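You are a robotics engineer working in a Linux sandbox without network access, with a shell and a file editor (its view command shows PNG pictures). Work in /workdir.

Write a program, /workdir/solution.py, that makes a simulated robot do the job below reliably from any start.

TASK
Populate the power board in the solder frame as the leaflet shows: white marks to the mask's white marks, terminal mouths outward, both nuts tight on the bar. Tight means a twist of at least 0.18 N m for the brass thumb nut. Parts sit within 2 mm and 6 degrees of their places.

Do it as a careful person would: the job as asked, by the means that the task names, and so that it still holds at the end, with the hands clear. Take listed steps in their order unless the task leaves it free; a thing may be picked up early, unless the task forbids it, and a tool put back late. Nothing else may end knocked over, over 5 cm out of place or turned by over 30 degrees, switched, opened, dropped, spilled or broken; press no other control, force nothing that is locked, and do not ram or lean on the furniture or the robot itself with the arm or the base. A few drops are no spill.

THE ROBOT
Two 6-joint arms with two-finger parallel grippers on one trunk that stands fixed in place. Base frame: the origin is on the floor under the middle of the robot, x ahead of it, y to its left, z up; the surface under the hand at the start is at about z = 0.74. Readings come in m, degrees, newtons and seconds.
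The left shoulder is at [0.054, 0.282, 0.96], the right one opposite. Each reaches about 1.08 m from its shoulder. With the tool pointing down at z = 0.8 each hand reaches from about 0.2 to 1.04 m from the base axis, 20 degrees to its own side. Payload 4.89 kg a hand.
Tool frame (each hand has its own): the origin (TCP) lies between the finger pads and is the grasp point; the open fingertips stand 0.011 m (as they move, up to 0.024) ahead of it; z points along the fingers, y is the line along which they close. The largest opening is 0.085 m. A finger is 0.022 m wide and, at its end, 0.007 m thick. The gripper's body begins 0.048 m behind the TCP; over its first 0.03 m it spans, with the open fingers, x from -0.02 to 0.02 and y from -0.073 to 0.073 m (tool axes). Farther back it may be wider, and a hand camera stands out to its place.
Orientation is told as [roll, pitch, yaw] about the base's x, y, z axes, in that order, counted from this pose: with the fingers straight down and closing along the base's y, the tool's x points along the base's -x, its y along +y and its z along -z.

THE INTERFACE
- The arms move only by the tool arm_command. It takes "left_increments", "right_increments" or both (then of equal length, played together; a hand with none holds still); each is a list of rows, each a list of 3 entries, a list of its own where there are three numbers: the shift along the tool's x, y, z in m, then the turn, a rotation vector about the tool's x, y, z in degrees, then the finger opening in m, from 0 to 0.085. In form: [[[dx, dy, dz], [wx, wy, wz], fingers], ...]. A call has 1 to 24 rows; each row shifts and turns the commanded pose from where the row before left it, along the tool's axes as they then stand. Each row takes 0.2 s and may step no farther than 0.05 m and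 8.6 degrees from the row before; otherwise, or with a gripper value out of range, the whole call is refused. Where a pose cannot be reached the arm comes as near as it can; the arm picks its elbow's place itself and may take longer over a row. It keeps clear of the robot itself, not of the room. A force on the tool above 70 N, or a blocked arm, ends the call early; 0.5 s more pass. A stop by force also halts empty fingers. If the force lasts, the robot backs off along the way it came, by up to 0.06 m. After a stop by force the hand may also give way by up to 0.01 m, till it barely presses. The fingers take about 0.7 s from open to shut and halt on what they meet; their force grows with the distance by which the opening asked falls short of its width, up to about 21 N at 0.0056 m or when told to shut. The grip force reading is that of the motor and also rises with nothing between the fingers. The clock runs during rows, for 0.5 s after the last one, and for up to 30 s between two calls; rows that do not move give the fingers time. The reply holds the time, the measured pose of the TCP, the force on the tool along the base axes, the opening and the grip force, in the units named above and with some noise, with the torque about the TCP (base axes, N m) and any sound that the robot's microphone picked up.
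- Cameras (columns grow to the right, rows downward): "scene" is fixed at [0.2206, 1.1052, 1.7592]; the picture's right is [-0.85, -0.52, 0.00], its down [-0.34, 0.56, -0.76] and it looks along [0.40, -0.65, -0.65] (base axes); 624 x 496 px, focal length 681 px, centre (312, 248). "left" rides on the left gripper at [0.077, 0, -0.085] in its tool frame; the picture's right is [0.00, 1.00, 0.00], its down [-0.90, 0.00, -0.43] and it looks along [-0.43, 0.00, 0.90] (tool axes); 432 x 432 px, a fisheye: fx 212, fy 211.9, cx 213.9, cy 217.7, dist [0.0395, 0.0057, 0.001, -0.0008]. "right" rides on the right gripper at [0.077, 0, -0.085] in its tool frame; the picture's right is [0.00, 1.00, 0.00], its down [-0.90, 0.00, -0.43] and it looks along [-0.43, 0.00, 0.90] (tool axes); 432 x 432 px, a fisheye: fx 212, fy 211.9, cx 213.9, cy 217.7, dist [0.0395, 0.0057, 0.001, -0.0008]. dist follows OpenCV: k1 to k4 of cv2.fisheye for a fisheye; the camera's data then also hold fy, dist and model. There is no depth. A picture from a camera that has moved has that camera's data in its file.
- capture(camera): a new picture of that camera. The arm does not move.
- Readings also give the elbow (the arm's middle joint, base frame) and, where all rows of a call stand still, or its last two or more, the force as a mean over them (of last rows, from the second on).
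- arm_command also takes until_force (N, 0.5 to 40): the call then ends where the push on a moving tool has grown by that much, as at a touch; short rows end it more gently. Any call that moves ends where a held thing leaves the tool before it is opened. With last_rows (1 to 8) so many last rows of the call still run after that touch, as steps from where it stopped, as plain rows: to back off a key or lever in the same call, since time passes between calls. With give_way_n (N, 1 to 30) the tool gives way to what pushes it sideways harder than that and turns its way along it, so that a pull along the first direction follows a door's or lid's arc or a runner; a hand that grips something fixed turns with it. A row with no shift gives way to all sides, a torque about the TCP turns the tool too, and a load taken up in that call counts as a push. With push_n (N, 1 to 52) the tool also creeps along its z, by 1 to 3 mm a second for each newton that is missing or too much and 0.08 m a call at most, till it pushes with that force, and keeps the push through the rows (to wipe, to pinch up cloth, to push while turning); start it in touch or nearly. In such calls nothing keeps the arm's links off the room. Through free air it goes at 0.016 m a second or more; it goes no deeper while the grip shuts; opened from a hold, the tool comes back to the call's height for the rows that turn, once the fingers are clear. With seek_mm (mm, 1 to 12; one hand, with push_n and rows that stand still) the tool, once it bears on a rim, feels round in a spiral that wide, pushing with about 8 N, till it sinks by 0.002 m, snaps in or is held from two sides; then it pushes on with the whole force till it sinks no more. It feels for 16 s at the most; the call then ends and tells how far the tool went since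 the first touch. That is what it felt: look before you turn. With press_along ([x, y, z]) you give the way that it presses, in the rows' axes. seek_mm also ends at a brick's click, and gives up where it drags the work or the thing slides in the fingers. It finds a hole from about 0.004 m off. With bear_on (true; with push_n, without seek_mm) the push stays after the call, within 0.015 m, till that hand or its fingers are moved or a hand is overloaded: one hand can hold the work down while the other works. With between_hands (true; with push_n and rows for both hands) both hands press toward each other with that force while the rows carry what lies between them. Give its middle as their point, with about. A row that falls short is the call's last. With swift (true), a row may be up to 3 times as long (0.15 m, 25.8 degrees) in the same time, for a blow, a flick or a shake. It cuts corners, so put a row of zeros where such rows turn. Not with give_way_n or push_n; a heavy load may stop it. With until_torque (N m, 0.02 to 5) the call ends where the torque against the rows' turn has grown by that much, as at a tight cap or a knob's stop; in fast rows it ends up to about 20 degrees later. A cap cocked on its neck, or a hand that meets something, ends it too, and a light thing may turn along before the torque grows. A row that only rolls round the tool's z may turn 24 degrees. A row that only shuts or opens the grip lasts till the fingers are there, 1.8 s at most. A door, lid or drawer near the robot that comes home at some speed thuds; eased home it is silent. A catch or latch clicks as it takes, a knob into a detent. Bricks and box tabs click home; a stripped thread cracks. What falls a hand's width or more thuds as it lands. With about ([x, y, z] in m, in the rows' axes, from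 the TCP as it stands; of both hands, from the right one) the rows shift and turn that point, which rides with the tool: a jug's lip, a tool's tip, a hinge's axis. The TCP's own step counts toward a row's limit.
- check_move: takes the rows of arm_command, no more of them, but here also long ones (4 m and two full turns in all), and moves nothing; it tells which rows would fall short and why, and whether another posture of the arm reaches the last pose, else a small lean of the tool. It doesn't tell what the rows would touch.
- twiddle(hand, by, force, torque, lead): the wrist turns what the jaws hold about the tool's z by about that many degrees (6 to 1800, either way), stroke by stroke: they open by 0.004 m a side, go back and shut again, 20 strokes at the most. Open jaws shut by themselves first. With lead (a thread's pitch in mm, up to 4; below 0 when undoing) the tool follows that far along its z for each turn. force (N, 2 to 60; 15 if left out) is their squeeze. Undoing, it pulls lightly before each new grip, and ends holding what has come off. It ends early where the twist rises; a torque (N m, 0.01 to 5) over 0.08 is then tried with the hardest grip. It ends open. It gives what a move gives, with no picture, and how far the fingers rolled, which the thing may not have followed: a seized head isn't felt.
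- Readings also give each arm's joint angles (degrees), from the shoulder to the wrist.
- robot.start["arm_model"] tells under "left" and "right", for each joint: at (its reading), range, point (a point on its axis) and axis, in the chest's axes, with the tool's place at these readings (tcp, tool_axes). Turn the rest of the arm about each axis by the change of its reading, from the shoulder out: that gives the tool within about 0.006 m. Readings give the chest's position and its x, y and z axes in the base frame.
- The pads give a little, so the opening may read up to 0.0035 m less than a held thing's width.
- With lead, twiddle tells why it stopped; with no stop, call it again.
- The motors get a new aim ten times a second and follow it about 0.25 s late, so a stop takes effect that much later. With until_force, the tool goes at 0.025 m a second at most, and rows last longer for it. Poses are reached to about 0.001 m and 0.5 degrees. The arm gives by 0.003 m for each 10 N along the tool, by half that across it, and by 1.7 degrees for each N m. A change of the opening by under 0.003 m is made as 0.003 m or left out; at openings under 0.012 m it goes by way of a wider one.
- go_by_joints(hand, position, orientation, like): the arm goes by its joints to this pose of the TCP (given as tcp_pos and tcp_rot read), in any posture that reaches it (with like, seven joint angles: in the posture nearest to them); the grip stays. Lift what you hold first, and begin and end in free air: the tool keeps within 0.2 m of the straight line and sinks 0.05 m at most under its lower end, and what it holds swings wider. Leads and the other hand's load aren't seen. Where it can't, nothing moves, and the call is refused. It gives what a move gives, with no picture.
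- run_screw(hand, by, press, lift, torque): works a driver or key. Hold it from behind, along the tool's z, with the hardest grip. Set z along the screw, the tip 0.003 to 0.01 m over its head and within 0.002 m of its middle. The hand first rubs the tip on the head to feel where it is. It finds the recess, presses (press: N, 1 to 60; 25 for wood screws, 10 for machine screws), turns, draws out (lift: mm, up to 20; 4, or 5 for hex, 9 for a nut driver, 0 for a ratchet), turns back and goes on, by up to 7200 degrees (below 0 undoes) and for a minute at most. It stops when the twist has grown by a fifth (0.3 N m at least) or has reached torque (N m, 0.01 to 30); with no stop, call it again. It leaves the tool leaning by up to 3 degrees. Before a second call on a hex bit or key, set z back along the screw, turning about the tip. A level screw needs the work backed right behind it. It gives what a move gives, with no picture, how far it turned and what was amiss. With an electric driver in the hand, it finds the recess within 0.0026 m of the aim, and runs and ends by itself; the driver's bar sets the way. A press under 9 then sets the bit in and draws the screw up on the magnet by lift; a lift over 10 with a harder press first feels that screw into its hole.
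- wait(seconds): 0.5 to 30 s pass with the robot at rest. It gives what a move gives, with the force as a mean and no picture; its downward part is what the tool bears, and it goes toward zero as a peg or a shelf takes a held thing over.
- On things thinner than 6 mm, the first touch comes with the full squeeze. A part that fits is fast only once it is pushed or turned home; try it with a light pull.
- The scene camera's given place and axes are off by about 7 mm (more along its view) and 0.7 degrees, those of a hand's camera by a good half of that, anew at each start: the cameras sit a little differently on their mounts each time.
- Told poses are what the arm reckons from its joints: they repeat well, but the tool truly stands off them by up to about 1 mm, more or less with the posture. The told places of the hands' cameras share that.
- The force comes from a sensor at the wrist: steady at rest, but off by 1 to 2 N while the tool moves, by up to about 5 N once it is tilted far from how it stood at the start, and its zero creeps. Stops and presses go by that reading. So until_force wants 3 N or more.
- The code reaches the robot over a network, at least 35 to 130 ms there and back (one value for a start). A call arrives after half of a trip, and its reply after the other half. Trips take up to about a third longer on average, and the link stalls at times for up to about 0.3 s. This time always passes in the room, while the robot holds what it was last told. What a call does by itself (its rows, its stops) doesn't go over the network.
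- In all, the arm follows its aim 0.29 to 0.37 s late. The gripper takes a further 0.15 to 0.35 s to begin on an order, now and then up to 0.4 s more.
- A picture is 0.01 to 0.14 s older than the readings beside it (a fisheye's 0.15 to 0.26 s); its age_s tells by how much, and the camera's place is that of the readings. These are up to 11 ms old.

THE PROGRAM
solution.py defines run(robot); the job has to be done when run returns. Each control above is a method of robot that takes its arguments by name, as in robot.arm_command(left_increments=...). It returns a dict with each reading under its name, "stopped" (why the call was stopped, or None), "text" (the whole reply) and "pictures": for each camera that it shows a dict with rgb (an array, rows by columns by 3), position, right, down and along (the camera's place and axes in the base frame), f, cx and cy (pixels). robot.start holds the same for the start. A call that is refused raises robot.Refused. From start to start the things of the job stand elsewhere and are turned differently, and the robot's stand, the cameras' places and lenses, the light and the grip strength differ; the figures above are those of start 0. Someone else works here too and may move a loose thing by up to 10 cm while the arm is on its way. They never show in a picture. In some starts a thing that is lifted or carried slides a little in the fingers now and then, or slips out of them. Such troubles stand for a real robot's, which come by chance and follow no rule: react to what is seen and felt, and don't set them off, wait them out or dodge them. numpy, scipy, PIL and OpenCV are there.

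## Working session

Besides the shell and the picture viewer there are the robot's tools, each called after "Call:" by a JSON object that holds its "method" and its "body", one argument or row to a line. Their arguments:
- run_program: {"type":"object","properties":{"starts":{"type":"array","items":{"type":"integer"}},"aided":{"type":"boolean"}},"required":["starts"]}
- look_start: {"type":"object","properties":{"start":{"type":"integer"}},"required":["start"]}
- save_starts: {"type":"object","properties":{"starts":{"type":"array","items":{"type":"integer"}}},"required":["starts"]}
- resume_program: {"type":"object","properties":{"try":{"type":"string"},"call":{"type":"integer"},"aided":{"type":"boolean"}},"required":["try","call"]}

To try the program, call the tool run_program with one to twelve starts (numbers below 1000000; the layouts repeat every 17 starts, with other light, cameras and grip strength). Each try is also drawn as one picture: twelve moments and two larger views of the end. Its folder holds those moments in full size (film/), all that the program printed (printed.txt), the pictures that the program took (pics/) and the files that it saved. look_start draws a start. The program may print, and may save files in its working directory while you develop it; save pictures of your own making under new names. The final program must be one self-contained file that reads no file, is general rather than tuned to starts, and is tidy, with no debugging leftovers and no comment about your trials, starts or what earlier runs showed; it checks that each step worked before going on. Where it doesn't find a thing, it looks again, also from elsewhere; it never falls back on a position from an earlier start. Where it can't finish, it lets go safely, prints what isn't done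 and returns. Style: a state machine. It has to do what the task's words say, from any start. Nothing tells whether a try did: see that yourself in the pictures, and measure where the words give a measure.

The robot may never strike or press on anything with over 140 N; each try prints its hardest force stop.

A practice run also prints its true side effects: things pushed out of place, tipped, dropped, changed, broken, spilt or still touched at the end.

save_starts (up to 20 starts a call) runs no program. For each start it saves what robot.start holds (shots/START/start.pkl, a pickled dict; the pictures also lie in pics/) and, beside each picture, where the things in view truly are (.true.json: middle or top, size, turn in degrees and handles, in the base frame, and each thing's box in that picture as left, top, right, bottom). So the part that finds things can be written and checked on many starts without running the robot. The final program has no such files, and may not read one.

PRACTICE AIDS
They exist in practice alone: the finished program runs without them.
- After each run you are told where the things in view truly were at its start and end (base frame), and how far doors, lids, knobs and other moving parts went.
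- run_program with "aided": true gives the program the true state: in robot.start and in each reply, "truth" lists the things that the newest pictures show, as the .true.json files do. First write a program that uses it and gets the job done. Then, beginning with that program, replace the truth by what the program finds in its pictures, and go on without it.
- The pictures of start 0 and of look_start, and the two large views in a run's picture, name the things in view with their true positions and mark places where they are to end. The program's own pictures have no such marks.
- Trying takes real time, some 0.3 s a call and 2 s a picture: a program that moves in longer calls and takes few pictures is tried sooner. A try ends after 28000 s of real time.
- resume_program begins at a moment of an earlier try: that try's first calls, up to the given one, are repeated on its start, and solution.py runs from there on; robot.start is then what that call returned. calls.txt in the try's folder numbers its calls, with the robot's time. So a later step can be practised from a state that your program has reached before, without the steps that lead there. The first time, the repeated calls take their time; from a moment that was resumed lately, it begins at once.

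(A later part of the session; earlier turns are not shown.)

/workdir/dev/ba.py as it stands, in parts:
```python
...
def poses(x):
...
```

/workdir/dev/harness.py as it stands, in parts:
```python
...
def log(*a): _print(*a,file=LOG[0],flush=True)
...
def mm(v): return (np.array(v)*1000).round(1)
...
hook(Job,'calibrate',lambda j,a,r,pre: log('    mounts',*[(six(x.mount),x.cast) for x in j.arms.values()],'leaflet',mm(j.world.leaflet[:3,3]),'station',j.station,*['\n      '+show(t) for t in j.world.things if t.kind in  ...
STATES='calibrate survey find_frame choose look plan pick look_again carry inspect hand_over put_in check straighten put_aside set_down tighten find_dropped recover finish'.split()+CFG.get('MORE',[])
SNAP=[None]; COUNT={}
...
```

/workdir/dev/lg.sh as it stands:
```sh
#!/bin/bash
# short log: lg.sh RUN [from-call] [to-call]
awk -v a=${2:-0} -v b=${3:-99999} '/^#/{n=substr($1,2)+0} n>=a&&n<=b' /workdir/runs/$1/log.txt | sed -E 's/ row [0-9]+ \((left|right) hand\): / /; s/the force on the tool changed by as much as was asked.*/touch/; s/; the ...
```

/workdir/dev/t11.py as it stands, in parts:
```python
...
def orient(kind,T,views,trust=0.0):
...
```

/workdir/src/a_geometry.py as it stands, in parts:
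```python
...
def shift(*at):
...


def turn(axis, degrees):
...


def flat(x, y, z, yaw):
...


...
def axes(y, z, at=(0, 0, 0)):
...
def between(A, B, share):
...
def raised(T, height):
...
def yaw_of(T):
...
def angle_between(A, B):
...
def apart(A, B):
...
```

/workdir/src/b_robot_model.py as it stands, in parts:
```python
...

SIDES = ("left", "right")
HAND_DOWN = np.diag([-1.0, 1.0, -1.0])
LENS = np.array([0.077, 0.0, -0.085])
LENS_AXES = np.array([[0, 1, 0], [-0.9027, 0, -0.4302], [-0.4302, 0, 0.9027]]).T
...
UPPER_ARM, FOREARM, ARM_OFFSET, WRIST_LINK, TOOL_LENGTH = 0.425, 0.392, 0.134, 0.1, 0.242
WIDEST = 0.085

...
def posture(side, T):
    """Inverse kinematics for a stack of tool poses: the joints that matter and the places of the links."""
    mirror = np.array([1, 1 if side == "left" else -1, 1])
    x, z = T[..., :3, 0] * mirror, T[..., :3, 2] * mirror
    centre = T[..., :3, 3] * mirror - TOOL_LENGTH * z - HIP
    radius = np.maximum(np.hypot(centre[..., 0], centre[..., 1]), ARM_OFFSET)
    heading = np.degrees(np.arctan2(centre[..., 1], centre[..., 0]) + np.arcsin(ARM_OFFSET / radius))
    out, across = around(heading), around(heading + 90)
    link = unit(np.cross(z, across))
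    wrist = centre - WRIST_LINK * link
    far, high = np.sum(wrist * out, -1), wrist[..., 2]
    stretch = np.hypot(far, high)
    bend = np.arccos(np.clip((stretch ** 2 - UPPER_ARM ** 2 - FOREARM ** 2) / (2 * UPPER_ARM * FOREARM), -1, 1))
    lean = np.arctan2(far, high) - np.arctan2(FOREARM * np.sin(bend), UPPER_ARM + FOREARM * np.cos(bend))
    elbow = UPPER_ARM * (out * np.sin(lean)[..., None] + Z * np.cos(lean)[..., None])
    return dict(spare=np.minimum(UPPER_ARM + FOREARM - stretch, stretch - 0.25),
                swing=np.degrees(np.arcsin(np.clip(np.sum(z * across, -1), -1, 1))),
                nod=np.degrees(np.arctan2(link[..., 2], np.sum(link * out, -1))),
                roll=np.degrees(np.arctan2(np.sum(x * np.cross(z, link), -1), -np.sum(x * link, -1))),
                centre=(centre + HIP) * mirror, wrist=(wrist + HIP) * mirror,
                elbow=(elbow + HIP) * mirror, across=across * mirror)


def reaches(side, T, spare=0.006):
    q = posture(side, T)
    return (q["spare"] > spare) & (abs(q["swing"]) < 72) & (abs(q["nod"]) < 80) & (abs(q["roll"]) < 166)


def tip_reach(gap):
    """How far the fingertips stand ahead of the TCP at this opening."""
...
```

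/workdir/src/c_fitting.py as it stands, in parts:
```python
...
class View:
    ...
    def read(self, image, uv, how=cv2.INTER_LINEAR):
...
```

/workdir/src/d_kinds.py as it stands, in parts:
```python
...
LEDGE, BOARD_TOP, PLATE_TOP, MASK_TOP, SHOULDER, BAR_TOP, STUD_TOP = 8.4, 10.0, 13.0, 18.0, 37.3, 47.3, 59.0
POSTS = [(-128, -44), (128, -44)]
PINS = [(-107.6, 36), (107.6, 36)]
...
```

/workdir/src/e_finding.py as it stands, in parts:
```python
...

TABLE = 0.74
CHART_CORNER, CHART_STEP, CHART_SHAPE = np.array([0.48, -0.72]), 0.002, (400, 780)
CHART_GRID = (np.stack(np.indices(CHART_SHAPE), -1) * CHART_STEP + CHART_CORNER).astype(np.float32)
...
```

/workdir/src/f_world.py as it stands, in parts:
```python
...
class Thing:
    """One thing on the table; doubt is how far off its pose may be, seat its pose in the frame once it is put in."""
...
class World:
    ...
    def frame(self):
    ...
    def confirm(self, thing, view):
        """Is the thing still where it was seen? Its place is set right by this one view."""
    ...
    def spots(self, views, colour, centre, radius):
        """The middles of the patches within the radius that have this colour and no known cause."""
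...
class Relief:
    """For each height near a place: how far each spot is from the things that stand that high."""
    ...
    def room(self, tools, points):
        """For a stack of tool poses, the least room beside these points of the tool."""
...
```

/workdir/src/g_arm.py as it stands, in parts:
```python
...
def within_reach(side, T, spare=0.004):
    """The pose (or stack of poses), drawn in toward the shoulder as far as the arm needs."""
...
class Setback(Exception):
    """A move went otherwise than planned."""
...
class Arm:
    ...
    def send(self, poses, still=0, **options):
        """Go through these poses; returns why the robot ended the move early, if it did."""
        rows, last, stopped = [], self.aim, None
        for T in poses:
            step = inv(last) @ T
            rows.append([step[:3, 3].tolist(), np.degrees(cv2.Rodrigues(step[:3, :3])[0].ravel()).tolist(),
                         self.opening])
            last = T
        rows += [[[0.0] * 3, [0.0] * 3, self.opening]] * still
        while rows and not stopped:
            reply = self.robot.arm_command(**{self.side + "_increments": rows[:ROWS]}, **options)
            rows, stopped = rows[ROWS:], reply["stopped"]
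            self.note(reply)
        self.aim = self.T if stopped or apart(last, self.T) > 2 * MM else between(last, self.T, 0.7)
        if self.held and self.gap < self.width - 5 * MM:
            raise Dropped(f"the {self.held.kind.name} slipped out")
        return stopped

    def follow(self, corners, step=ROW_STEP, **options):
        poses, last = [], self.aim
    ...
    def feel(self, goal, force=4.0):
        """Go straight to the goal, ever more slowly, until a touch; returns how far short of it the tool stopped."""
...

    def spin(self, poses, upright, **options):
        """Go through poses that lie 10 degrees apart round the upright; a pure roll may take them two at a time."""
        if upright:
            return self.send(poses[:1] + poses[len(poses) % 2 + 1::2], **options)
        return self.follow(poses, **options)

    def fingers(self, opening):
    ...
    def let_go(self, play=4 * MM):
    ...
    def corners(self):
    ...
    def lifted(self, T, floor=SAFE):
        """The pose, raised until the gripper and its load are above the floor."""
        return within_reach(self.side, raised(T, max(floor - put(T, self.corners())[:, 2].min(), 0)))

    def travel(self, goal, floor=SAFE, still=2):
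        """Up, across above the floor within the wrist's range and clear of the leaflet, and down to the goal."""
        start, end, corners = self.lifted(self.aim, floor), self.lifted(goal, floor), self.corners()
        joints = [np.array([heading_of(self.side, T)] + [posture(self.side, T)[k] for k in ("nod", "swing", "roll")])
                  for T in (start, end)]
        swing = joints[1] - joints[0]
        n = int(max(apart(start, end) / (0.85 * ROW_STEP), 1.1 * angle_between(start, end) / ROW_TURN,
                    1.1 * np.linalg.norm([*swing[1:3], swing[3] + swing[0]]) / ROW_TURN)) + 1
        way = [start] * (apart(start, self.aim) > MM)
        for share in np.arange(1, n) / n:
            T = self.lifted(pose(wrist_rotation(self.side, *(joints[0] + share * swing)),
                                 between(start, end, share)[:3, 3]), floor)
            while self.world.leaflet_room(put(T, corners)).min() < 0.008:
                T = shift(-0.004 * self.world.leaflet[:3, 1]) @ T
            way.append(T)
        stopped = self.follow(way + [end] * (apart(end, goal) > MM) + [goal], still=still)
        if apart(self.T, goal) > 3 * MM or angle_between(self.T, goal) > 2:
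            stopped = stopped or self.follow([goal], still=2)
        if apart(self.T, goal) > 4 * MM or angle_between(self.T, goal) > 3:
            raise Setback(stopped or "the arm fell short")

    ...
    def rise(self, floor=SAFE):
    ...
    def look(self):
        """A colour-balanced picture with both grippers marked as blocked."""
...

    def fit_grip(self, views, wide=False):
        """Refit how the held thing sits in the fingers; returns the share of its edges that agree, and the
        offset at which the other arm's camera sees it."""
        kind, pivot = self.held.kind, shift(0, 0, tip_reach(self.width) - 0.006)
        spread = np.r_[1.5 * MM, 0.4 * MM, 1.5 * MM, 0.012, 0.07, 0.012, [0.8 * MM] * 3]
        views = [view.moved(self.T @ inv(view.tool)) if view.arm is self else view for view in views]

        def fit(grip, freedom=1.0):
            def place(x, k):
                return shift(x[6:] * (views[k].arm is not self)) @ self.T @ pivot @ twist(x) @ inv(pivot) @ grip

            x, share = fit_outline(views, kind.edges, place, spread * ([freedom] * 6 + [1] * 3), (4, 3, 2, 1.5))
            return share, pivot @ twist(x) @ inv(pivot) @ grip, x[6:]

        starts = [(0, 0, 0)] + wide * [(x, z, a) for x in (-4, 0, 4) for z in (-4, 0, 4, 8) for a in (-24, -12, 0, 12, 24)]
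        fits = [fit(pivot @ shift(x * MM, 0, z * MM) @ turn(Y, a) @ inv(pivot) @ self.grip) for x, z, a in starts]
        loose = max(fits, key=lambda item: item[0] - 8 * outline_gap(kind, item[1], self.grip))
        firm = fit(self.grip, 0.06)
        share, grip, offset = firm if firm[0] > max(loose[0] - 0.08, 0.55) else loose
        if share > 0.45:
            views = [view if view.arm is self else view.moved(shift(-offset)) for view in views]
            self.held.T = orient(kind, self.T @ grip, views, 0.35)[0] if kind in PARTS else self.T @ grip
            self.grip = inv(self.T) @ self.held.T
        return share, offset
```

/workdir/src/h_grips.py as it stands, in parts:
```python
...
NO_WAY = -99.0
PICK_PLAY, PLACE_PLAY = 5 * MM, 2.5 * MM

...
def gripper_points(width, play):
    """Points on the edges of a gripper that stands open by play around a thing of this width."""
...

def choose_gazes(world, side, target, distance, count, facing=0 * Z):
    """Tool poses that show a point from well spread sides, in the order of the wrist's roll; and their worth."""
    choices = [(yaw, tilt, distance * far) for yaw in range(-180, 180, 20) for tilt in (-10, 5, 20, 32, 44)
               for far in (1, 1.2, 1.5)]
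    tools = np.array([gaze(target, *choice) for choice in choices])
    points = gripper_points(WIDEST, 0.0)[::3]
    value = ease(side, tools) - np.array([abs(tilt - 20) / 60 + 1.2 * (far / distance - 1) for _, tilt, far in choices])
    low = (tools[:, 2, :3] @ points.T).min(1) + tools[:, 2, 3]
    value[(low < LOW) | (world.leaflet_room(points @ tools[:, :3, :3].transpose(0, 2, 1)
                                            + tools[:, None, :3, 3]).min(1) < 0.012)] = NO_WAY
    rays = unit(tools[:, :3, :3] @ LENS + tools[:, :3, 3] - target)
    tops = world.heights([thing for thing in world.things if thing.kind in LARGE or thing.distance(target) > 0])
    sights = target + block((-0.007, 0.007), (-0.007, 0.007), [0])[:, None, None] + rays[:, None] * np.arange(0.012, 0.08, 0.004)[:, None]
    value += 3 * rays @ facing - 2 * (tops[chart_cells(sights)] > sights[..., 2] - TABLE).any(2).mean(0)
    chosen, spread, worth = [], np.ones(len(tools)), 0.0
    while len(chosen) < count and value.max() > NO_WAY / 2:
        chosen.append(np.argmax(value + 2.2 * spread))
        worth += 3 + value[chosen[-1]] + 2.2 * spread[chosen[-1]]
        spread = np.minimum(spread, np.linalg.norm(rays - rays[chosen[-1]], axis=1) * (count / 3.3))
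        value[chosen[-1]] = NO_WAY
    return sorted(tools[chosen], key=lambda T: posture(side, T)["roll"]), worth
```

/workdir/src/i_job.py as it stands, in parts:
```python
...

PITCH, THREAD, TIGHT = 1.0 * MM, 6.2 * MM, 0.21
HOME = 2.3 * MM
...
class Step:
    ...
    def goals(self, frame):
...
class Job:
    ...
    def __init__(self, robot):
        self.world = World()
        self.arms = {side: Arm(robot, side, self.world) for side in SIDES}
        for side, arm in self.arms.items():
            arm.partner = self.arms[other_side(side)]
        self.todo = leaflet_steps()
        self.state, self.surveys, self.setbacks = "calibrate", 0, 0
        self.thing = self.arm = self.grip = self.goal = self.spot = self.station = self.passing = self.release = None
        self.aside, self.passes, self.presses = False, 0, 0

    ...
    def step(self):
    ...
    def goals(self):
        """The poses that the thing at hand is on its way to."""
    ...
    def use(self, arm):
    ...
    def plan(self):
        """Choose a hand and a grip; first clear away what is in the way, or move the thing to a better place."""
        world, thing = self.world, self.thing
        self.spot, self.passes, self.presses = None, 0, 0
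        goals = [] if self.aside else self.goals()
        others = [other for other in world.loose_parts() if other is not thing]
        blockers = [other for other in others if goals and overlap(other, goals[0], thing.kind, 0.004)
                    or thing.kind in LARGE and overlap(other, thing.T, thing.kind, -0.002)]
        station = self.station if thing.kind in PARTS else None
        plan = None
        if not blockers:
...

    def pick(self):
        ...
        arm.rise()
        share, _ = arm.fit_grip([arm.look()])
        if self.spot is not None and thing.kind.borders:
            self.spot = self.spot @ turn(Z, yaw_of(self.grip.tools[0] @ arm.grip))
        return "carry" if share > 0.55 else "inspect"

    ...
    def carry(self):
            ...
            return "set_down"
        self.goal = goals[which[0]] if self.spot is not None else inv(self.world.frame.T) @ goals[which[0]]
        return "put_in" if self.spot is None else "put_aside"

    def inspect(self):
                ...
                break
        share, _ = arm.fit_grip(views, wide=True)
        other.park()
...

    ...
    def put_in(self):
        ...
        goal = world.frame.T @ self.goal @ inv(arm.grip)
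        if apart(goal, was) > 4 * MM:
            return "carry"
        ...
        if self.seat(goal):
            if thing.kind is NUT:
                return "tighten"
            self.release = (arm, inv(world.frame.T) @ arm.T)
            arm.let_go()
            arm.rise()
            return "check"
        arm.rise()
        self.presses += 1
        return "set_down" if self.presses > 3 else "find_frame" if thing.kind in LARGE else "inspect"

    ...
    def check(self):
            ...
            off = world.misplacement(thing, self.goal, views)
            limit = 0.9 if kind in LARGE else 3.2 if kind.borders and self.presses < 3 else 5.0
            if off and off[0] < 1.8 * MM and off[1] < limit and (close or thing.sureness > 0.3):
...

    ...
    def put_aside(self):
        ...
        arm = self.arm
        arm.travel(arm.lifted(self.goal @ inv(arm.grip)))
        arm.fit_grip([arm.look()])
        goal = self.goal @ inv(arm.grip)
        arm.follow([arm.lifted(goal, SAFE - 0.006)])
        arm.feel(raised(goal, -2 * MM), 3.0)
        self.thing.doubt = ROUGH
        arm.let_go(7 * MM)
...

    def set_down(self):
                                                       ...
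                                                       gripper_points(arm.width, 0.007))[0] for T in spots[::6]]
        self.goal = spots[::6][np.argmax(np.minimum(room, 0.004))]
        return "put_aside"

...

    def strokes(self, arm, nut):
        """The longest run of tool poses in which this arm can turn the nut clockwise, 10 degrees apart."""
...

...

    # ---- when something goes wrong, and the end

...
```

View /workdir/v/a.png

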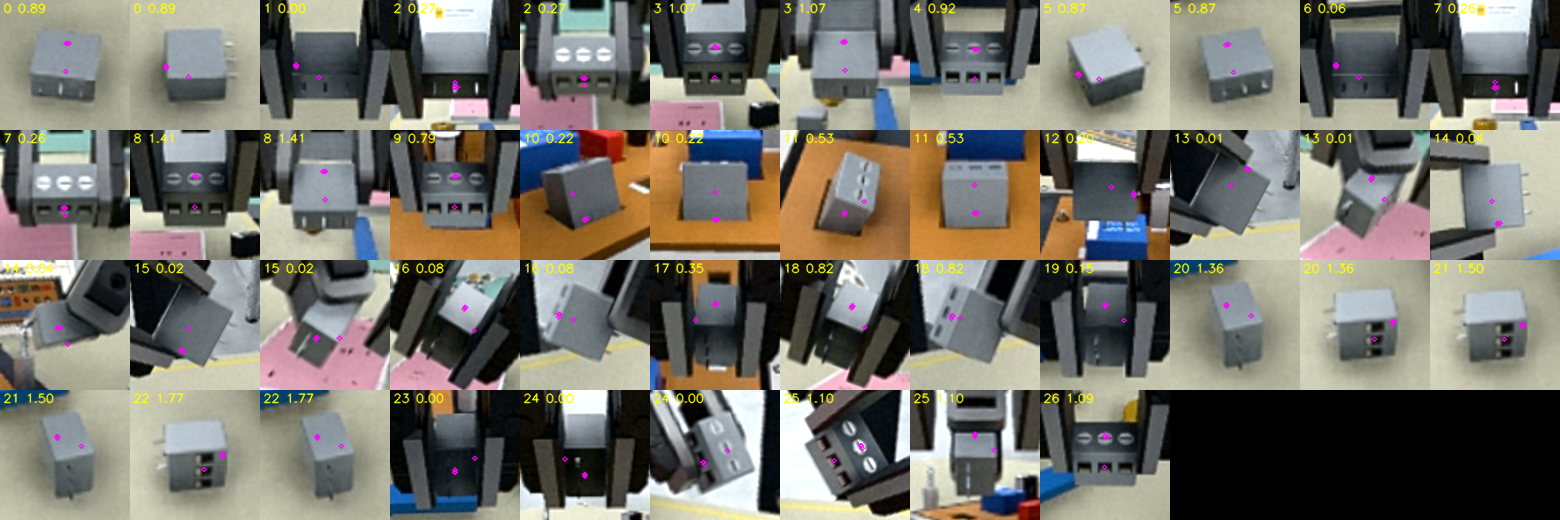

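```bash
cd /workdir && cat > dev/ed.py <<'E'
def sub(f,a,b,n=1):
    f='/workdir/src/'+[x for x in __import__('os').listdir('/workdir/src') if x.startswith(f+'_')][0]
    s=open(f).read(); assert s.count(a)>=1,(f,a); assert n==0 or s.count(a)==n,(f,a,s.count(a)); open(f,'w').write(s.replace(a,b))
E
python3 - <<'E'
exec(open('/workdir/dev/ed.py').read())
sub('e','TABLE = 0.74\n','')
sub('b','SIDES = ("left", "right")\n','SIDES = ("left", "right")\nTABLE = 0.74\n')
sub('b','''    bend = np.arccos(np.clip((stretch ** 2 - UPPER_ARM ** 2 - FOREARM ** 2) / (2 * UPPER_ARM * FOREARM), -1, 1))
    lean = np.arctan2(far, high) - np.arctan2(FOREARM * np.sin(bend), UPPER_ARM + FOREARM * np.cos(bend))
    elbow = UPPER_ARM * (out * np.sin(lean)[..., None] + Z * np.cos(lean)[..., None])
''','')
sub('b','''                centre=(centre + HIP) * mirror, wrist=(wrist + HIP) * mirror,
                elbow=(elbow + HIP) * mirror, across=across * mirror)''','''                underside=np.minimum(high, centre[..., 2]) + HIP[2] - WRIST_RADIUS,
                centre=(centre + HIP) * mirror, across=across * mirror)''')
sub('b','WIDEST = 0.085','WRIST_RADIUS, WIDEST = 0.06, 0.085')
sub('b','''    return (q["spare"] > spare) & (abs(q["swing"]) < 72) & (abs(q["nod"]) < 80) & (abs(q["roll"]) < 166)''',
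'''    return ((q["spare"] > spare) & (q["underside"] > TABLE + 0.04)
            & (abs(q["swing"]) < 72) & (abs(q["nod"]) < 80) & (abs(q["roll"]) < 166))''')
sub('b','the joints that matter and the places of the links','the joints that matter, the reach to spare and the\n    height of the wrist\'s underside')
sub('g','''        """The pose, raised until the gripper and its load are above the floor."""
        return within_reach(self.side, raised(T, max(floor - put(T, self.corners())[:, 2].min(), 0)))''',
'''        """The pose, raised until the wrist, the gripper and its load are above the floor."""
        lowest = min(put(T, self.corners())[:, 2].min(), posture(self.side, T)["underside"])
        return within_reach(self.side, raised(T, max(floor - lowest, 0)))''')
sub('g','''slipped out")
        return stopped''','''slipped out")
        if stopped and (not options or "blocked" in stopped):
            raise Setback(stopped)
        return stopped''')
sub('g','''        stopped = self.follow(way + [end] * (apart(end, goal) > MM) + [goal], still=still)
        if apart(self.T, goal) > 3 * MM or angle_between(self.T, goal) > 2:
            stopped = stopped or self.follow([goal], still=2)
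        if apart(self.T, goal) > 4 * MM or angle_between(self.T, goal) > 3:
            raise Setback(stopped or "the arm fell short")''','''        self.follow(way + [end] * (apart(end, goal) > MM) + [goal], still=still)
        if apart(self.T, goal) > 3 * MM or angle_between(self.T, goal) > 2:
            self.follow([goal], still=2)
        if apart(self.T, goal) > 4 * MM or angle_between(self.T, goal) > 3:
            raise Setback("the arm fell short")''')
sub('g','''    def fit_grip(self, views, wide=False):
        """Refit how the held thing sits in the fingers; returns the share of its edges that agree, and the
        offset at which the other arm's camera sees it."""''','''    def fit_grip(self, views, wide=False, marks=True):
        """Refit how the held thing sits in the fingers, and with marks which way round; returns the share of its
        edges that agree, and the offset at which the other arm's camera sees it."""''')
sub('g','''            self.held.T = orient(kind, self.T @ grip, views, 0.35)[0] if kind in PARTS else self.T @ grip
''','''            self.held.T = self.T @ grip
            if marks and kind in PARTS:
                self.held.T = orient(kind, self.held.T, views, 0.3 + min(self.held.sureness, 0.6))[0]
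''')
sub('i','''        share, _ = arm.fit_grip([arm.look()])
        if self.spot is not None and thing.kind.borders:
            self.spot = self.spot @ turn(Z, yaw_of(self.grip.tools[0] @ arm.grip))
''','''        share, _ = arm.fit_grip([arm.look()], marks=self.spot is None)
''')
sub('i','arm.fit_grip(views, wide=True)','arm.fit_grip(views, wide=True, marks=self.spot is None)')
sub('i','''        self.goal = goals[which[0]] if self.spot is not None else inv(self.world.frame.T) @ goals[which[0]]
''','''        self.goal = inv(self.world.frame.T) @ goals[which[0]]
''')
sub('i','''        if apart(goal, was) > 4 * MM:''','''        if apart(goal, was) > 4 * MM or angle_between(goal, was) > 15:''')
sub('i','''        arm.travel(arm.lifted(self.goal @ inv(arm.grip)))
        arm.fit_grip([arm.look()])
        goal = self.goal @ inv(arm.grip)
        arm.follow([arm.lifted(goal, SAFE - 0.006)])
        arm.feel(raised(goal, -2 * MM), 3.0)
''','''        arm.travel(arm.lifted(self.spot @ inv(arm.grip)))
        arm.fit_grip([arm.look()], marks=False)
        goal = self.spot @ inv(arm.grip)
        arm.follow([arm.lifted(goal, SAFE - 0.006)])
        if all(arm.feel(raised(goal, -2 * MM), force) > 7 * MM for force in (3.0, 5.0)):
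            arm.rise()
            self.world.things.append(Thing(self.thing.kind, self.spot))
            raise Setback("the spot is not free")
''')
sub('i','self.goal = spots[::6]','self.spot = spots[::6]')
E
dev/lg.sh 019_start0 191 236 | cut -c1-130;  dev/lg.sh 019_start0 380 440 | cut -c1-130
```

```text
#191 t439 LOOK big
 identify black [840. -136.] big@[848. -142. 752.] z[1. -0.07 -0.] x[0.07 0.99 -0.16] m1.57 s0.7
 plan right tilt 30 w [25.] merit [0.5] spot None
#200 t458 PICK big
 confirm True [-0.3 0.3 0.]
 feel short -0.2
 shut True gap 24.8 width 25.0 F [2.4 -0.8 1.6]
 fit_grip right 1 share 0.98 move [0.3 -0.2 -0.5] [-0.3 0.9 -0.8] gap 24.8
#207 t479 HAND_OVER big
 fit_grip right 2 share 0.94 move [-0. -0. -0.] [-0. -0.2 -0.] off [0.3 -0. -0.9] gap 24.8
 feel short -0.6 3.5
 shut True gap 24.8 width 25.0 F [-1.3 -0.3 -2.1]
 fit_grip left 2 share 0.96 move [0.2 -0.4 -1.4] [1.8 -0.6 6.6] off [0.5 0. 0.1] gap 24.8
#221 t502 SET_DOWN big
#221 t502 PUT_ASIDE big
 fit_grip left 1 share 0.91 move [-0.1 -0. 0.] [0.3 -0.1 1.] gap 24.8
 feel short 2.6 3.0
#227 t518 LOOK big
 identify black [702. 36.] big@[697. 27. 752.] z[-0.16 0.99 -0.] x[0.99 0.16 -0.] m1.56 s1.0
 plan right tilt 1 w [25.] merit [1.35] spot None
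#236 t544 PICK big
 confirm True [-0.4 -1. -0.2]
 feel short -0.1
 shut True gap 24.8 width 25.0 F [0.2 0.5 1.]
 fit_grip right 1 share 0.89 move [-0.3 -0.2 -0.6] [0. -0.2 0.4] gap 24.8
#380 t796 LOOK purple
 identify purple [1012. 128.] purple@[1010. 130. 749.] z[0.96 -0.28 0.] x[0.19 0.67 0.72] m1.05 s0.2
#388 t807 LOOK purple
 identify purple [1012. 128.] None
 identify brass [914. 64.] None
 identify brass [910. 114.] None
 identify brass [942. 162.] None
 identify brass [948. 40.] None
#396 t818 LOOK purple
 identify purple [714. 144.] purple@[715. 145. 749.] z[0.52 0.85 -0.] x[-0.85 0.52 -0.03] m1.65 s0.9
 identify brass [816. 92.] None
 identify grey [694. 170.] terminal@[695. 170. 747.] z[1. -0.07 -0.] x[0.07 1. 0.] m1.83 s1.1
 plan right tilt 0 w [18.] merit [0.95] spot None
#405 t845 PICK purple
 confirm True [-0.6 -1. -0.1]
 feel short -0.4
 shut True gap 17.9 width 18.0 F [1. 1.4 1.1]
 fit_grip right 1 share 0.90 move [-0.1 -0. -0.1] [-144. -0.1 -0.5] gap 17.9
#412 t857 HAND_OVER purple
 fit_grip right 2 share 0.98 move [-0.1 -0. -0.1] [156. 0. 0.9] off [0.4 0.2 -0.5] gap 17.9
#419 t872 HAND_OVER purple
 fit_grip right 2 share 0.88 move [-0. -0. -0.] [-2. -0. -0.] off [0.4 0.1 -0.6] gap 17.9
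 feel short 0.4 3.5
 shut True gap 17.9 width 18.0 F [-1.4 0.2 -1.4]
 fit_grip left 2 share 0.87 move [-0.1 -0. -0.1] [0. -0. 2.] off [0.4 -0.5 -0.1] gap 17.9
#433 t896 PUT_IN purple
 fit_grip left 1 share 0.82 move [-0.1 -0.1 0.7] [-3.2 -1.4 134.9] gap 17.9
 fit_large mask 1 0.92 [-0.1 -0.5 1.1] yaw -0.05
#435 t899 PUT_IN purple
 fit_grip left 1 share 0.94 move [0. -0. -0.9] [3.5 1.2 -131.] gap 17.9
 fit_large mask 1 0.90 [0.5 0.3 0.7] yaw 0.08
#438 t908 PUT_IN purple
 fit_grip left 1 share 0.78 move [0.1 -0. -0.6] [-0.1 1.7 -13.] gap 17.9
 fit_large mask 1 0.93 [-0.6 -0.3 1.] yaw -0.14
 feel short 6.9
 feel short 6.3 8.0
 feel short 6.3
 feel short 6.5
 feel short 6.3
 feel short 2.0
 seat True off [0.6 -1.3 0.5] F [-0.1 -0.5 0.6] tilt 2
```

```bash
cd /workdir && python3 - <<'E'
exec(open('/workdir/dev/ed.py').read())
s=open('src/i_job.py').read()
a=s.index('    def strokes(self'); b=s.index('    # ---- when something goes wrong')
s=s[:a]+'''    def take_nut(self):
        """Bring the fingers round the nut on its stud, with the hand that can turn it farthest at a stroke."""
        world, nut = self.world, self.thing
        stroke, arm = max(((plan_stroke(world, side, nut), arm) for side, arm in self.arms.items()),
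                          key=lambda offer: len(offer[0]) + 4 * (offer[1] is self.arm))
        if len(stroke) < 4:
            return "finish"
        self.use(arm).opening = NUT_OPENING
        arm.travel(within_reach(arm.side, raised(stroke[0], 0.03)))
        was = nut.at.copy()
        if not world.confirm(nut, arm.look()):
            return "look_again"
        self.stroke, self.turned = shift((nut.at - was) * [1, 1, 0]) @ stroke, 0
        self.goal = raised(self.step.seat, -THREAD)
        arm.follow([raised(self.stroke[0], 0.015)])
        if arm.feel(self.stroke[0]) > 3 * MM:
            raise Setback("the fingers do not go round the nut")
        return "run_down"

    def turn_nut(self, slowly=False, **options):
        """One stroke: shut, turn along the thread, open and turn back; True if the twist ended it."""
        arm, nut = self.arm, self.thing
        stroke = self.stroke[:8] if slowly else self.stroke
        left = max(nut.at[2] - TABLE - self.goal[2, 3], 0)
        sinks = np.minimum(np.arange(len(stroke)) / 36 * PITCH, left)
        arm.fingers(0.0)
        if not 0.021 < arm.gap < 0.028:
            arm.fingers(NUT_OPENING)
            raise Setback("the nut is not between the fingers")
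        stopped = arm.spin([raised(T, -sink - min(sink, 0.4 * MM)) for T, sink in zip(stroke, sinks)], slowly, **options)
        k = int(np.argmin([angle_between(T, arm.T) for T in stroke]))
        nut.T, self.stroke = raised(nut.T, -sinks[k]), raised(self.stroke, -sinks[k])
        self.turned += 10 * max(k, 6)
        arm.fingers(NUT_OPENING)
        arm.spin(self.stroke[k::-1])
        return bool(stopped)

    def run_down(self):
        """Turn the nut on until the twist rises."""
        if self.turned > 11 * 360:
            self.arm.rise()
            return "look_again"
        return "tighten" if self.turn_nut(until_torque=SNUG) else "run_down"

    def tighten(self):
        """Twist until the wrist has felt the torque; then once more without a stop, as a stop turns back a little."""
        if not self.turn_nut(True, until_torque=TIGHT):
            return "run_down"
        self.turn_nut(True)
        self.arm.rise()
        return "check"

'''+s[b:]
open('src/i_job.py','w').write(s)
sub('i','PITCH, THREAD, TIGHT = 1.0 * MM, 6.2 * MM, 0.21','SNUG, TIGHT = 0.12, 0.2')
sub('d','POSTS = [','PITCH, THREAD = 1.0 * MM, 6.2 * MM\nPOSTS = [')
sub('i','''            if thing.kind is NUT:
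                return "tighten"
            self.release = (arm, inv(world.frame.T) @ arm.T)
            arm.let_go()
            arm.rise()
            return "check"''','''            self.release = (arm, inv(world.frame.T) @ arm.T)
            arm.let_go()
            arm.rise()
            if thing.kind is NUT:
                thing.T = world.frame.T @ self.goal
            return "take_nut" if thing.kind is NUT else "check"''')
sub('i','''            limit = 0.9 if kind in LARGE else 3.2''','''            limit = 0.9 if kind in LARGE else 20 if kind is NUT else 3.2''')
sub('i','''        blockers = [other for other in others if goals''','''        for nut in world.all(NUT) if goals and thing.kind is NUT else ():
            if apart(nut.T, goals[0]) < THREAD + 3 * MM:
                self.thing = nut
                return "take_nut"
        blockers = [other for other in others if goals''')
sub('i','''        self.aside, self.passes, self.presses = False, 0, 0''','''        self.aside, self.passes, self.presses, self.stroke, self.turned = False, 0, 0, None, 0''')
sub('g','''    def spin(self, poses, upright, **options):
        """Go through poses that lie 10 degrees apart round the upright; a pure roll may take them two at a time."""
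        if upright:
            return self.send(poses[:1] + poses[len(poses) % 2 + 1::2], **options)
        return self.follow(poses, **options)''','''    def spin(self, poses, slowly=False, **options):
        """Go through poses that lie 10 degrees apart round the upright; a pure roll may take them two at a time."""
        if abs(poses[0][2, 2]) > 0.9999 and not slowly:
            return self.send([poses[0], *poses[len(poses) % 2 + 1::2]], **options)
        shares = (1 / 3, 2 / 3, 1) if slowly else (0.5, 1)
        return self.send([poses[0]] + [between(a, b, share) for a, b in zip(poses, poses[1:]) for share in shares],
                         **options)''')
sub('h','PICK_PLAY, PLACE_PLAY = 5 * MM, 2.5 * MM','PICK_PLAY, PLACE_PLAY, NUT_OPENING = 5 * MM, 2.5 * MM, 34 * MM')
sub('h','''def choose_gazes(''','''def plan_stroke(world, side, nut):
    """The longest run of tool poses, 10 degrees apart, in which this arm can turn a nut clockwise on its stud."""
    relief, best = Relief(world, nut.at, nut), []
    for tilt in (0, 10, -10, 20, -20, 30, -30):
        grip = axes(Y, -Z) @ turn(Y, tilt) @ shift(0, 0, 3.5 * MM - tip_reach(0.025))
        tools = np.array([flat(*nut.at, yaw_of(nut.T) - yaw) @ grip for yaw in range(0, 720, 10)])
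        usable = reaches(side, raised(tools, -THREAD)) & reaches(side, raised(tools, 0.015))
        usable &= relief.room(raised(tools, -THREAD), gripper_points(0.025, NUT_OPENING - 0.025)) > 0
        roll, run = posture(side, tools)["roll"], []
        for k, T in enumerate(tools):
            run = run + [T] if usable[k] and (abs(roll[k] - roll[k - 1]) < 90 if run else k % 3 == 0) else []
            best = run if len(run) > len(best) + 3 * (tilt != 0) else best
    return np.array(best[:(len(best) - 1) // 3 * 3 + 1])


def choose_gazes(''')
E
sed -i "s/set_down tighten find_dropped/set_down take_nut tighten find_dropped/" dev/harness.py
cat >> dev/harness.py <<'E'
_sp=Arm.spin
def _spin(a,poses,slowly=False,**o):
    M=a.torque[2]; r=_sp(a,poses,slowly,**o)
    if a.opening==0: log('    spin',len(poses),o.get('until_torque'),'stop' if r else '-','gap',mm(a.gap),'F',a.force,'Mz %.2f'%(a.torque[2]-M),'z %.1f'%(a.T[2,3]*1000),'tilt',tilt(a.T))
    return r
Arm.spin=_spin
E
cat > dev/cfg.py <<'E'
CROPS=True
RESUME=('019_start0',567,'look')
STOP=lambda j,name,rob: j.setbacks>3 or rob.clock>2400 or j.todo and j.step.tries>5
def TWEAK(j,G): j.stroke=None; j.turned=0
E
python3 -c "exec(open('/workdir/dev/harness.py').read())"
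```

```text
(no output)
```

```bash
cd /workdir && cat > dev/cfg.py <<'E'
CROPS=True
STOP=lambda j,name,rob: j.setbacks>4 or rob.clock>2900 or j.todo and j.step.tries>7
E
cat > dev/sum.py <<'E'
# one-line story of a run: kinds in order with unusual states
import sys,re
AB=dict(CALIBRATE='CAL',SURVEY='SURVEY',FIND_FRAME='FINDFRAME',LOOK='l',PICK='p',INSPECT='INSP',HAND_OVER='h',PUT_IN='i',CHECK='c',STRAIGHTEN='STR',PUT_ASIDE='ASIDE',SET_DOWN='SETDOWN',TAKE_NUT='n',TIGHTEN='t',FIND_DROPPED='DROPPED',RECOVER='RECOVER',FINISH='FINISH')
for r in sys.argv[1:]:
    out=[]; last=None
    for l in open(f'/workdir/runs/{r}/log.txt'):
        m=re.match(r'#(\d+) t(\d+) (\w+) (.*)',l)
        if m:
            n,t,s,k=m.groups(); k=k.replace('large capacitor','big').replace(' capacitor','').replace('transformer','trafo').replace('terminal','term').replace(' (aside)','*')
            if s=='CHOOSE': last=None
            if s in AB:
                if k!=last: out.append(f' |{k}#{n} '); last=k
                out.append(AB[s] if len(AB[s])==1 else f' {AB[s]}#{n} ')
        elif l.startswith(('Setback','STOP','Traceback','Not done')) or 'thud' in l or 'Error' in l: out.append(' <'+l.strip()[:90]+'> ')
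        elif 'seat False' in l: out.append('!')
        elif 'shut False' in l or 'confirm False' in l: out.append('?')
    print(r,'t',t,re.sub(' +',' ',''.join(out)),'\n')
E
python3 dev/sum.py 019_start0
```

```text
019_start0 t 1572  |big#185 c |big#191 lph SETDOWN#221 ASIDE#221 lphic |film#283 lphic |film#320 lphic |trafo#358 lpic |purple#380 l |purple#388 l |purple#396 lphhiiic STR#462 c |purple#476 SURVEY#476 |purple#509 l |purple#517 lphic |term#567 lph SETDOWN#596 ASIDE#596 <#601 left {} F[2.9, -6.6, -4.0] ['heard: thud, thud']> l |term#610 lphiclph? INSP#682 hih SETDOWN#713 ASIDE#713 lph SETDOWN#759 ASIDE#759 <STOP stop rule>  
```

Call:
{"method": "run_program", "body": {
  "starts": [0,1,2,4,5,6]
}}

```text
start 0: the program ran to its end; ended at 483 s after 233 calls; force stops 0; side effects: none; picture: runs/020_start0/film.png
truly, at the start (base frame, m): solder frame middle [0.895, 0.1, 0.769], turned -90.0 degrees; blue transformer middle [0.774, 0.28, 0.756], turned 3.0 degrees; large black capacitor middle [1.028, 0.22, 0.753], turned -20.0 degrees; large black capacitor middle [0.854, -0.14, 0.755], turned 88.0 degrees; upright copper choke middle [0.686, -0.014, 0.757], turned 98.0 degrees; red film capacitor middle [0.688, -0.09, 0.746], turned 99.0 degrees; red film capacitor middle [0.689, 0.496, 0.746], turned -1.0 degrees; purple capacitor middle [1.006, 0.13, 0.749], turned -106.0 degrees; purple capacitor middle [0.713, 0.142, 0.749], turned 148.0 degrees; black relay middle [0.78, 0.521, 0.753], turned 84.0 degrees; black relay middle [0.673, -0.204, 0.753], turned -149.0 degrees; grey terminal block middle [0.693, 0.169, 0.747], turned 85.0 degrees; grey terminal block middle [0.716, -0.344, 0.747], turned 84.0 degrees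; bare power board middle [0.962, 0.515, 0.757], turned -155.0 degrees; brown placement mask middle [0.94, -0.222, 0.757], turned -91.0 degrees; blue hold-down bar middle [0.752, 0.111, 0.747], turned -91.0 degrees
truly, at the end (base frame, m): solder frame middle [0.895, 0.1, 0.769], turned -90.0 degrees; blue transformer middle [0.774, 0.28, 0.756], turned 3.0 degrees; large black capacitor middle [1.028, 0.22, 0.753], turned -20.0 degrees; large black capacitor middle [0.689, 0.051, 0.752], turned 59.0 degrees; upright copper choke middle [0.938, 0.057, 0.763], turned 90.0 degrees; red film capacitor middle [0.688, -0.09, 0.746], turned 99.0 degrees; red film capacitor middle [0.689, 0.496, 0.746], turned -1.0 degrees; purple capacitor middle [1.006, 0.13, 0.749], turned -106.0 degrees; purple capacitor middle [0.713, 0.142, 0.749], turned 148.0 degrees; black relay middle [0.78, 0.521, 0.753], turned 84.0 degrees; black relay middle [0.673, -0.204, 0.753], turned -149.0 degrees; grey terminal block middle [0.693, 0.169, 0.747], turned 85.0 degrees; grey terminal block middle [0.716, -0.344, 0.747], turned 84.0 degrees; bare power board middle [0.896, 0.1, 0.765], turned -90.0 degrees; brown placement mask middle [0.895, 0.1, 0.77], turned -90.0 degrees; blue hold-down bar middle [0.752, 0.111, 0.747], turned -91.0 degrees
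left ['choke', 'large capacitor', 'large capacitor', 'film capacitor', 'film capacitor', 'transformer', 'purple capacitor', 'purple capacitor', 'terminal', 'terminal', 'relay', 'relay', 'bar', 'nut', 'nut'] setbacks 0 {'put_aside': 1, 'look_again': 1, 'survey': 1} real 548 cpu 139

start 1: the program ran to its end; ended at 426 s after 203 calls; force stops 0; side effects: none; picture: runs/020_start1/film.png
truly, at the start (base frame, m): solder frame middle [0.842, 0.17, 0.769], turned -85.0 degrees; blue transformer middle [0.644, 0.328, 0.756], turned 141.0 degrees; large black capacitor middle [0.606, 0.514, 0.753], turned 71.0 degrees; large black capacitor middle [0.662, 0.135, 0.753], turned 113.0 degrees; upright copper choke middle [0.619, -0.242, 0.757], turned 131.0 degrees; red film capacitor middle [0.613, -0.175, 0.746], turned -70.0 degrees; red film capacitor middle [0.66, 0.193, 0.746], turned 126.0 degrees; purple capacitor middle [0.805, -0.299, 0.749], turned 89.0 degrees; purple capacitor middle [0.801, 0.621, 0.749], turned -51.0 degrees; black relay middle [0.7, 0.347, 0.747], turned -42.0 degrees; black relay middle [0.648, 0.067, 0.753], turned -165.0 degrees; grey terminal block middle [0.631, 0.414, 0.747], turned 72.0 degrees; grey terminal block middle [0.69, -0.007, 0.747], turned 86.0 degrees; bare power board middle [0.939, 0.482, 0.757], turned -98.0 degrees; brown placement mask middle [0.905, -0.154, 0.757], turned -90.0 degrees; blue hold-down bar middle [0.714, 0.143, 0.747], turned -91.0 degrees
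truly, at the end (base frame, m): solder frame middle [0.842, 0.17, 0.769], turned -85.0 degrees; blue transformer middle [0.644, 0.328, 0.756], turned 141.0 degrees; large black capacitor middle [0.606, 0.514, 0.753], turned 71.0 degrees; large black capacitor middle [0.662, 0.135, 0.753], turned 113.0 degrees; upright copper choke middle [0.89, 0.132, 0.763], turned 95.0 degrees; red film capacitor middle [0.613, -0.175, 0.746], turned -70.0 degrees; red film capacitor middle [0.66, 0.193, 0.746], turned 126.0 degrees; purple capacitor middle [0.801, 0.621, 0.749], turned -51.0 degrees; black relay middle [0.7, 0.347, 0.747], turned -42.0 degrees; black relay middle [0.648, 0.067, 0.753], turned -165.0 degrees; grey terminal block middle [0.631, 0.414, 0.747], turned 72.0 degrees; grey terminal block middle [0.69, -0.007, 0.747], turned 86.0 degrees; bare power board middle [0.843, 0.17, 0.765], turned -85.0 degrees; brown placement mask middle [0.842, 0.17, 0.77], turned -85.0 degrees; blue hold-down bar middle [0.714, 0.143, 0.747], turned -91.0 degrees; brass thumb nut middle [0.627, 0.265, 0.748], turned 68.0 degrees
left ['choke', 'large capacitor', 'large capacitor', 'film capacitor', 'film capacitor', 'transformer', 'purple capacitor', 'purple capacitor', 'terminal', 'terminal', 'relay', 'relay', 'bar', 'nut', 'nut'] setbacks 0 {'look_again': 1, 'survey': 1} real 533 cpu 141

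start 2: the program ran to its end; ended at 579 s after 285 calls; force stops 0; side effects: none; picture: runs/020_start2/film.png
truly, at the start (base frame, m): solder frame middle [0.87, 0.119, 0.769], turned -100.0 degrees; blue transformer middle [0.648, 0.249, 0.756], turned 162.0 degrees; large black capacitor middle [0.614, 0.321, 0.753], turned 115.0 degrees; large black capacitor middle [0.609, -0.155, 0.753], turned 120.0 degrees; upright copper choke middle [0.64, 0.07, 0.757], turned 54.0 degrees; red film capacitor middle [0.746, -0.053, 0.746], turned 78.0 degrees; red film capacitor middle [0.705, 0.053, 0.746], turned 106.0 degrees; purple capacitor middle [0.763, -0.302, 0.749], turned -119.0 degrees; purple capacitor middle [0.724, 0.259, 0.749], turned -63.0 degrees; black relay middle [0.78, 0.506, 0.753], turned 90.0 degrees; black relay middle [0.702, -0.383, 0.753], turned 170.0 degrees; grey terminal block middle [0.68, 0.518, 0.747], turned -23.0 degrees; grey terminal block middle [0.802, -0.209, 0.747], turned -80.0 degrees; bare power board middle [0.9, 0.469, 0.757], turned 93.0 degrees; brown placement mask middle [0.975, -0.286, 0.757], turned 117.0 degrees; blue hold-down bar middle [0.739, 0.117, 0.747], turned -91.0 degrees
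truly, at the end (base frame, m): solder frame middle [0.868, 0.12, 0.769], turned -100.0 degrees; blue transformer middle [0.648, 0.249, 0.756], turned 162.0 degrees; large black capacitor middle [0.614, 0.321, 0.753], turned 115.0 degrees; large black capacitor middle [0.609, -0.155, 0.753], turned 120.0 degrees; upright copper choke middle [0.902, 0.07, 0.763], turned -100.0 degrees; red film capacitor middle [0.746, -0.053, 0.746], turned 78.0 degrees; red film capacitor middle [0.705, 0.053, 0.746], turned 106.0 degrees; purple capacitor middle [0.763, -0.302, 0.749], turned -119.0 degrees; purple capacitor middle [0.724, 0.259, 0.749], turned -63.0 degrees; black relay middle [0.78, 0.506, 0.753], turned 90.0 degrees; black relay middle [0.702, -0.383, 0.753], turned 170.0 degrees; grey terminal block middle [0.68, 0.518, 0.747], turned -23.0 degrees; grey terminal block middle [0.802, -0.209, 0.747], turned -80.0 degrees; bare power board middle [0.868, 0.12, 0.765], turned -100.0 degrees; brown placement mask middle [0.868, 0.12, 0.77], turned -100.0 degrees; blue hold-down bar middle [0.739, 0.117, 0.747], turned -91.0 degrees
left ['choke', 'large capacitor', 'large capacitor', 'film capacitor', 'film capacitor', 'transformer', 'purple capacitor', 'purple capacitor', 'terminal', 'terminal', 'relay', 'relay', 'bar', 'nut', 'nut'] setbacks 0 {'look_again': 1, 'survey': 1} real 569 cpu 114

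start 4: the program ran to its end; ended at 475 s after 222 calls; force stops 0; side effects: none; picture: runs/020_start4/film.png
truly, at the start (base frame, m): solder frame middle [0.895, 0.15, 0.769], turned -90.0 degrees; blue transformer middle [1.045, 0.265, 0.756], turned 60.0 degrees; large black capacitor middle [1.021, 0.341, 0.752], turned 162.0 degrees; large black capacitor middle [0.678, -0.159, 0.753], turned 24.0 degrees; upright copper choke middle [0.854, -0.178, 0.757], turned -78.0 degrees; red film capacitor middle [0.857, -0.064, 0.746], turned -127.0 degrees; red film capacitor middle [0.654, 0.375, 0.746], turned -160.0 degrees; purple capacitor middle [1.03, -0.005, 0.749], turned -6.0 degrees; purple capacitor middle [0.678, 0.097, 0.749], turned -52.0 degrees; black relay middle [0.698, 0.287, 0.753], turned 91.0 degrees; black relay middle [0.797, -0.224, 0.76], turned 158.0 degrees; grey terminal block middle [0.662, 0.441, 0.747], turned 17.0 degrees; grey terminal block middle [0.659, -0.071, 0.747], turned -41.0 degrees; bare power board middle [0.969, 0.483, 0.757], turned -74.0 degrees; brown placement mask middle [0.994, -0.165, 0.757], turned -118.0 degrees; blue hold-down bar middle [0.767, 0.177, 0.747], turned -90.0 degrees
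truly, at the end (base frame, m): solder frame middle [0.895, 0.15, 0.769], turned -90.0 degrees; blue transformer middle [1.045, 0.265, 0.756], turned 60.0 degrees; large black capacitor middle [1.021, 0.341, 0.752], turned 162.0 degrees; large black capacitor middle [0.678, -0.159, 0.753], turned 24.0 degrees; upright copper choke middle [0.939, 0.106, 0.763], turned -90.0 degrees; red film capacitor middle [0.857, -0.064, 0.746], turned -127.0 degrees; red film capacitor middle [0.654, 0.375, 0.746], turned -160.0 degrees; purple capacitor middle [1.03, -0.005, 0.749], turned -6.0 degrees; purple capacitor middle [0.678, 0.097, 0.749], turned -52.0 degrees; black relay middle [0.698, 0.287, 0.753], turned 91.0 degrees; black relay middle [0.797, -0.224, 0.76], turned 158.0 degrees; grey terminal block middle [0.662, 0.441, 0.747], turned 17.0 degrees; grey terminal block middle [0.659, -0.071, 0.747], turned -41.0 degrees; bare power board middle [0.896, 0.15, 0.765], turned -90.0 degrees; brown placement mask middle [0.895, 0.149, 0.77], turned -90.0 degrees; blue hold-down bar middle [0.767, 0.177, 0.747], turned -90.0 degrees
left ['choke', 'large capacitor', 'large capacitor', 'film capacitor', 'film capacitor', 'transformer', 'purple capacitor', 'purple capacitor', 'terminal', 'terminal', 'relay', 'relay', 'bar', 'nut', 'nut'] setbacks 0 {'inspect': 1, 'look_again': 1, 'survey': 1} real 581 cpu 146

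start 5: the program ran to its end; ended at 389 s after 186 calls; force stops 0; side effects: none; picture: runs/020_start5/film.png
truly, at the start (base frame, m): solder frame middle [0.9, 0.058, 0.769], turned -97.0 degrees; blue transformer middle [0.829, 0.531, 0.756], turned 4.0 degrees; large black capacitor middle [0.731, 0.075, 0.753], turned -96.0 degrees; large black capacitor middle [0.684, -0.078, 0.753], turned -115.0 degrees; upright copper choke middle [1.034, -0.009, 0.757], turned 136.0 degrees; red film capacitor middle [0.736, -0.42, 0.746], turned -145.0 degrees; red film capacitor middle [0.678, 0.264, 0.746], turned 128.0 degrees; purple capacitor middle [0.673, -0.109, 0.749], turned 103.0 degrees; purple capacitor middle [0.66, 0.371, 0.749], turned 140.0 degrees; black relay middle [0.796, 0.471, 0.753], turned -25.0 degrees; black relay middle [0.678, -0.281, 0.753], turned 107.0 degrees; grey terminal block middle [0.711, 0.456, 0.752], turned -83.0 degrees; grey terminal block middle [0.804, -0.369, 0.747], turned 129.0 degrees; bare power board middle [0.93, 0.389, 0.757], turned -89.0 degrees; brown placement mask middle [0.944, -0.259, 0.757], turned -88.0 degrees; blue hold-down bar middle [0.769, 0.099, 0.747], turned -88.0 degrees
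truly, at the end (base frame, m): solder frame middle [0.9, 0.058, 0.769], turned -97.0 degrees; blue transformer middle [0.829, 0.531, 0.756], turned 4.0 degrees; large black capacitor middle [0.731, 0.075, 0.753], turned -96.0 degrees; large black capacitor middle [0.684, -0.078, 0.753], turned -115.0 degrees; upright copper choke middle [1.034, -0.009, 0.757], turned 136.0 degrees; red film capacitor middle [0.736, -0.42, 0.746], turned -145.0 degrees; red film capacitor middle [0.678, 0.264, 0.746], turned 128.0 degrees; purple capacitor middle [0.673, -0.109, 0.749], turned 103.0 degrees; purple capacitor middle [0.66, 0.371, 0.749], turned 140.0 degrees; black relay middle [0.796, 0.471, 0.753], turned -25.0 degrees; black relay middle [0.678, -0.281, 0.753], turned 107.0 degrees; grey terminal block middle [0.711, 0.456, 0.752], turned -83.0 degrees; grey terminal block middle [0.804, -0.369, 0.747], turned 129.0 degrees; bare power board middle [0.9, 0.057, 0.765], turned -97.0 degrees; brown placement mask middle [0.9, 0.058, 0.77], turned -97.0 degrees; blue hold-down bar middle [0.769, 0.099, 0.747], turned -88.0 degrees
left ['choke', 'large capacitor', 'large capacitor', 'film capacitor', 'film capacitor', 'transformer', 'purple capacitor', 'purple capacitor', 'terminal', 'terminal', 'relay', 'relay', 'bar', 'nut', 'nut'] setbacks 0 {'survey': 1} real 434 cpu 98

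start 6: the program ran to its end; ended at 194 s after 116 calls; force stops 0; side effects: none; picture: runs/020_start6/film.png
truly, at the start (base frame, m): solder frame middle [0.86, 0.178, 0.769], turned 105.0 degrees; blue transformer middle [0.755, 0.589, 0.756], turned -126.0 degrees; large black capacitor middle [0.639, 0.607, 0.753], turned -52.0 degrees; large black capacitor middle [0.609, -0.006, 0.753], turned -167.0 degrees; upright copper choke middle [0.778, -0.011, 0.757], turned 23.0 degrees; red film capacitor middle [0.621, 0.098, 0.746], turned 74.0 degrees; red film capacitor middle [0.798, 0.467, 0.746], turned -89.0 degrees; purple capacitor middle [0.636, 0.043, 0.749], turned 113.0 degrees; purple capacitor middle [0.825, 0.409, 0.749], turned -35.0 degrees; black relay middle [0.629, 0.528, 0.753], turned 36.0 degrees; black relay middle [0.765, -0.277, 0.747], turned -152.0 degrees; grey terminal block middle [0.628, 0.39, 0.747], turned 157.0 degrees; grey terminal block middle [0.804, -0.169, 0.747], turned -89.0 degrees; bare power board middle [0.992, 0.493, 0.757], turned -172.0 degrees; brown placement mask middle [0.914, -0.13, 0.757], turned -87.0 degrees; blue hold-down bar middle [0.71, 0.15, 0.747], turned -90.0 degrees
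truly, at the end (base frame, m): solder frame middle [0.86, 0.178, 0.769], turned 105.0 degrees; blue transformer middle [0.755, 0.589, 0.756], turned -126.0 degrees; large black capacitor middle [0.639, 0.607, 0.753], turned -52.0 degrees; large black capacitor middle [0.609, -0.006, 0.753], turned -167.0 degrees; upright copper choke middle [0.778, -0.011, 0.757], turned 23.0 degrees; red film capacitor middle [0.621, 0.098, 0.746], turned 74.0 degrees; red film capacitor middle [0.798, 0.467, 0.746], turned -89.0 degrees; purple capacitor middle [0.636, 0.043, 0.749], turned 113.0 degrees; purple capacitor middle [0.825, 0.409, 0.749], turned -35.0 degrees; black relay middle [0.629, 0.528, 0.753], turned 36.0 degrees; black relay middle [0.765, -0.277, 0.747], turned -152.0 degrees; grey terminal block middle [0.628, 0.39, 0.747], turned 157.0 degrees; grey terminal block middle [0.804, -0.169, 0.747], turned -89.0 degrees; bare power board middle [0.992, 0.493, 0.757], turned -172.0 degrees; brown placement mask middle [0.935, -0.197, 0.757], turned -86.0 degrees; blue hold-down bar middle [0.71, 0.15, 0.747], turned -90.0 degrees
left ['board', 'mask', 'choke', 'large capacitor', 'large capacitor', 'film capacitor', 'film capacitor', 'transformer', 'purple capacitor', 'purple capacitor', 'terminal', 'terminal', 'relay', 'relay', 'bar', 'nut', 'nut'] setbacks 0 {} real 173 cpu 20
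```

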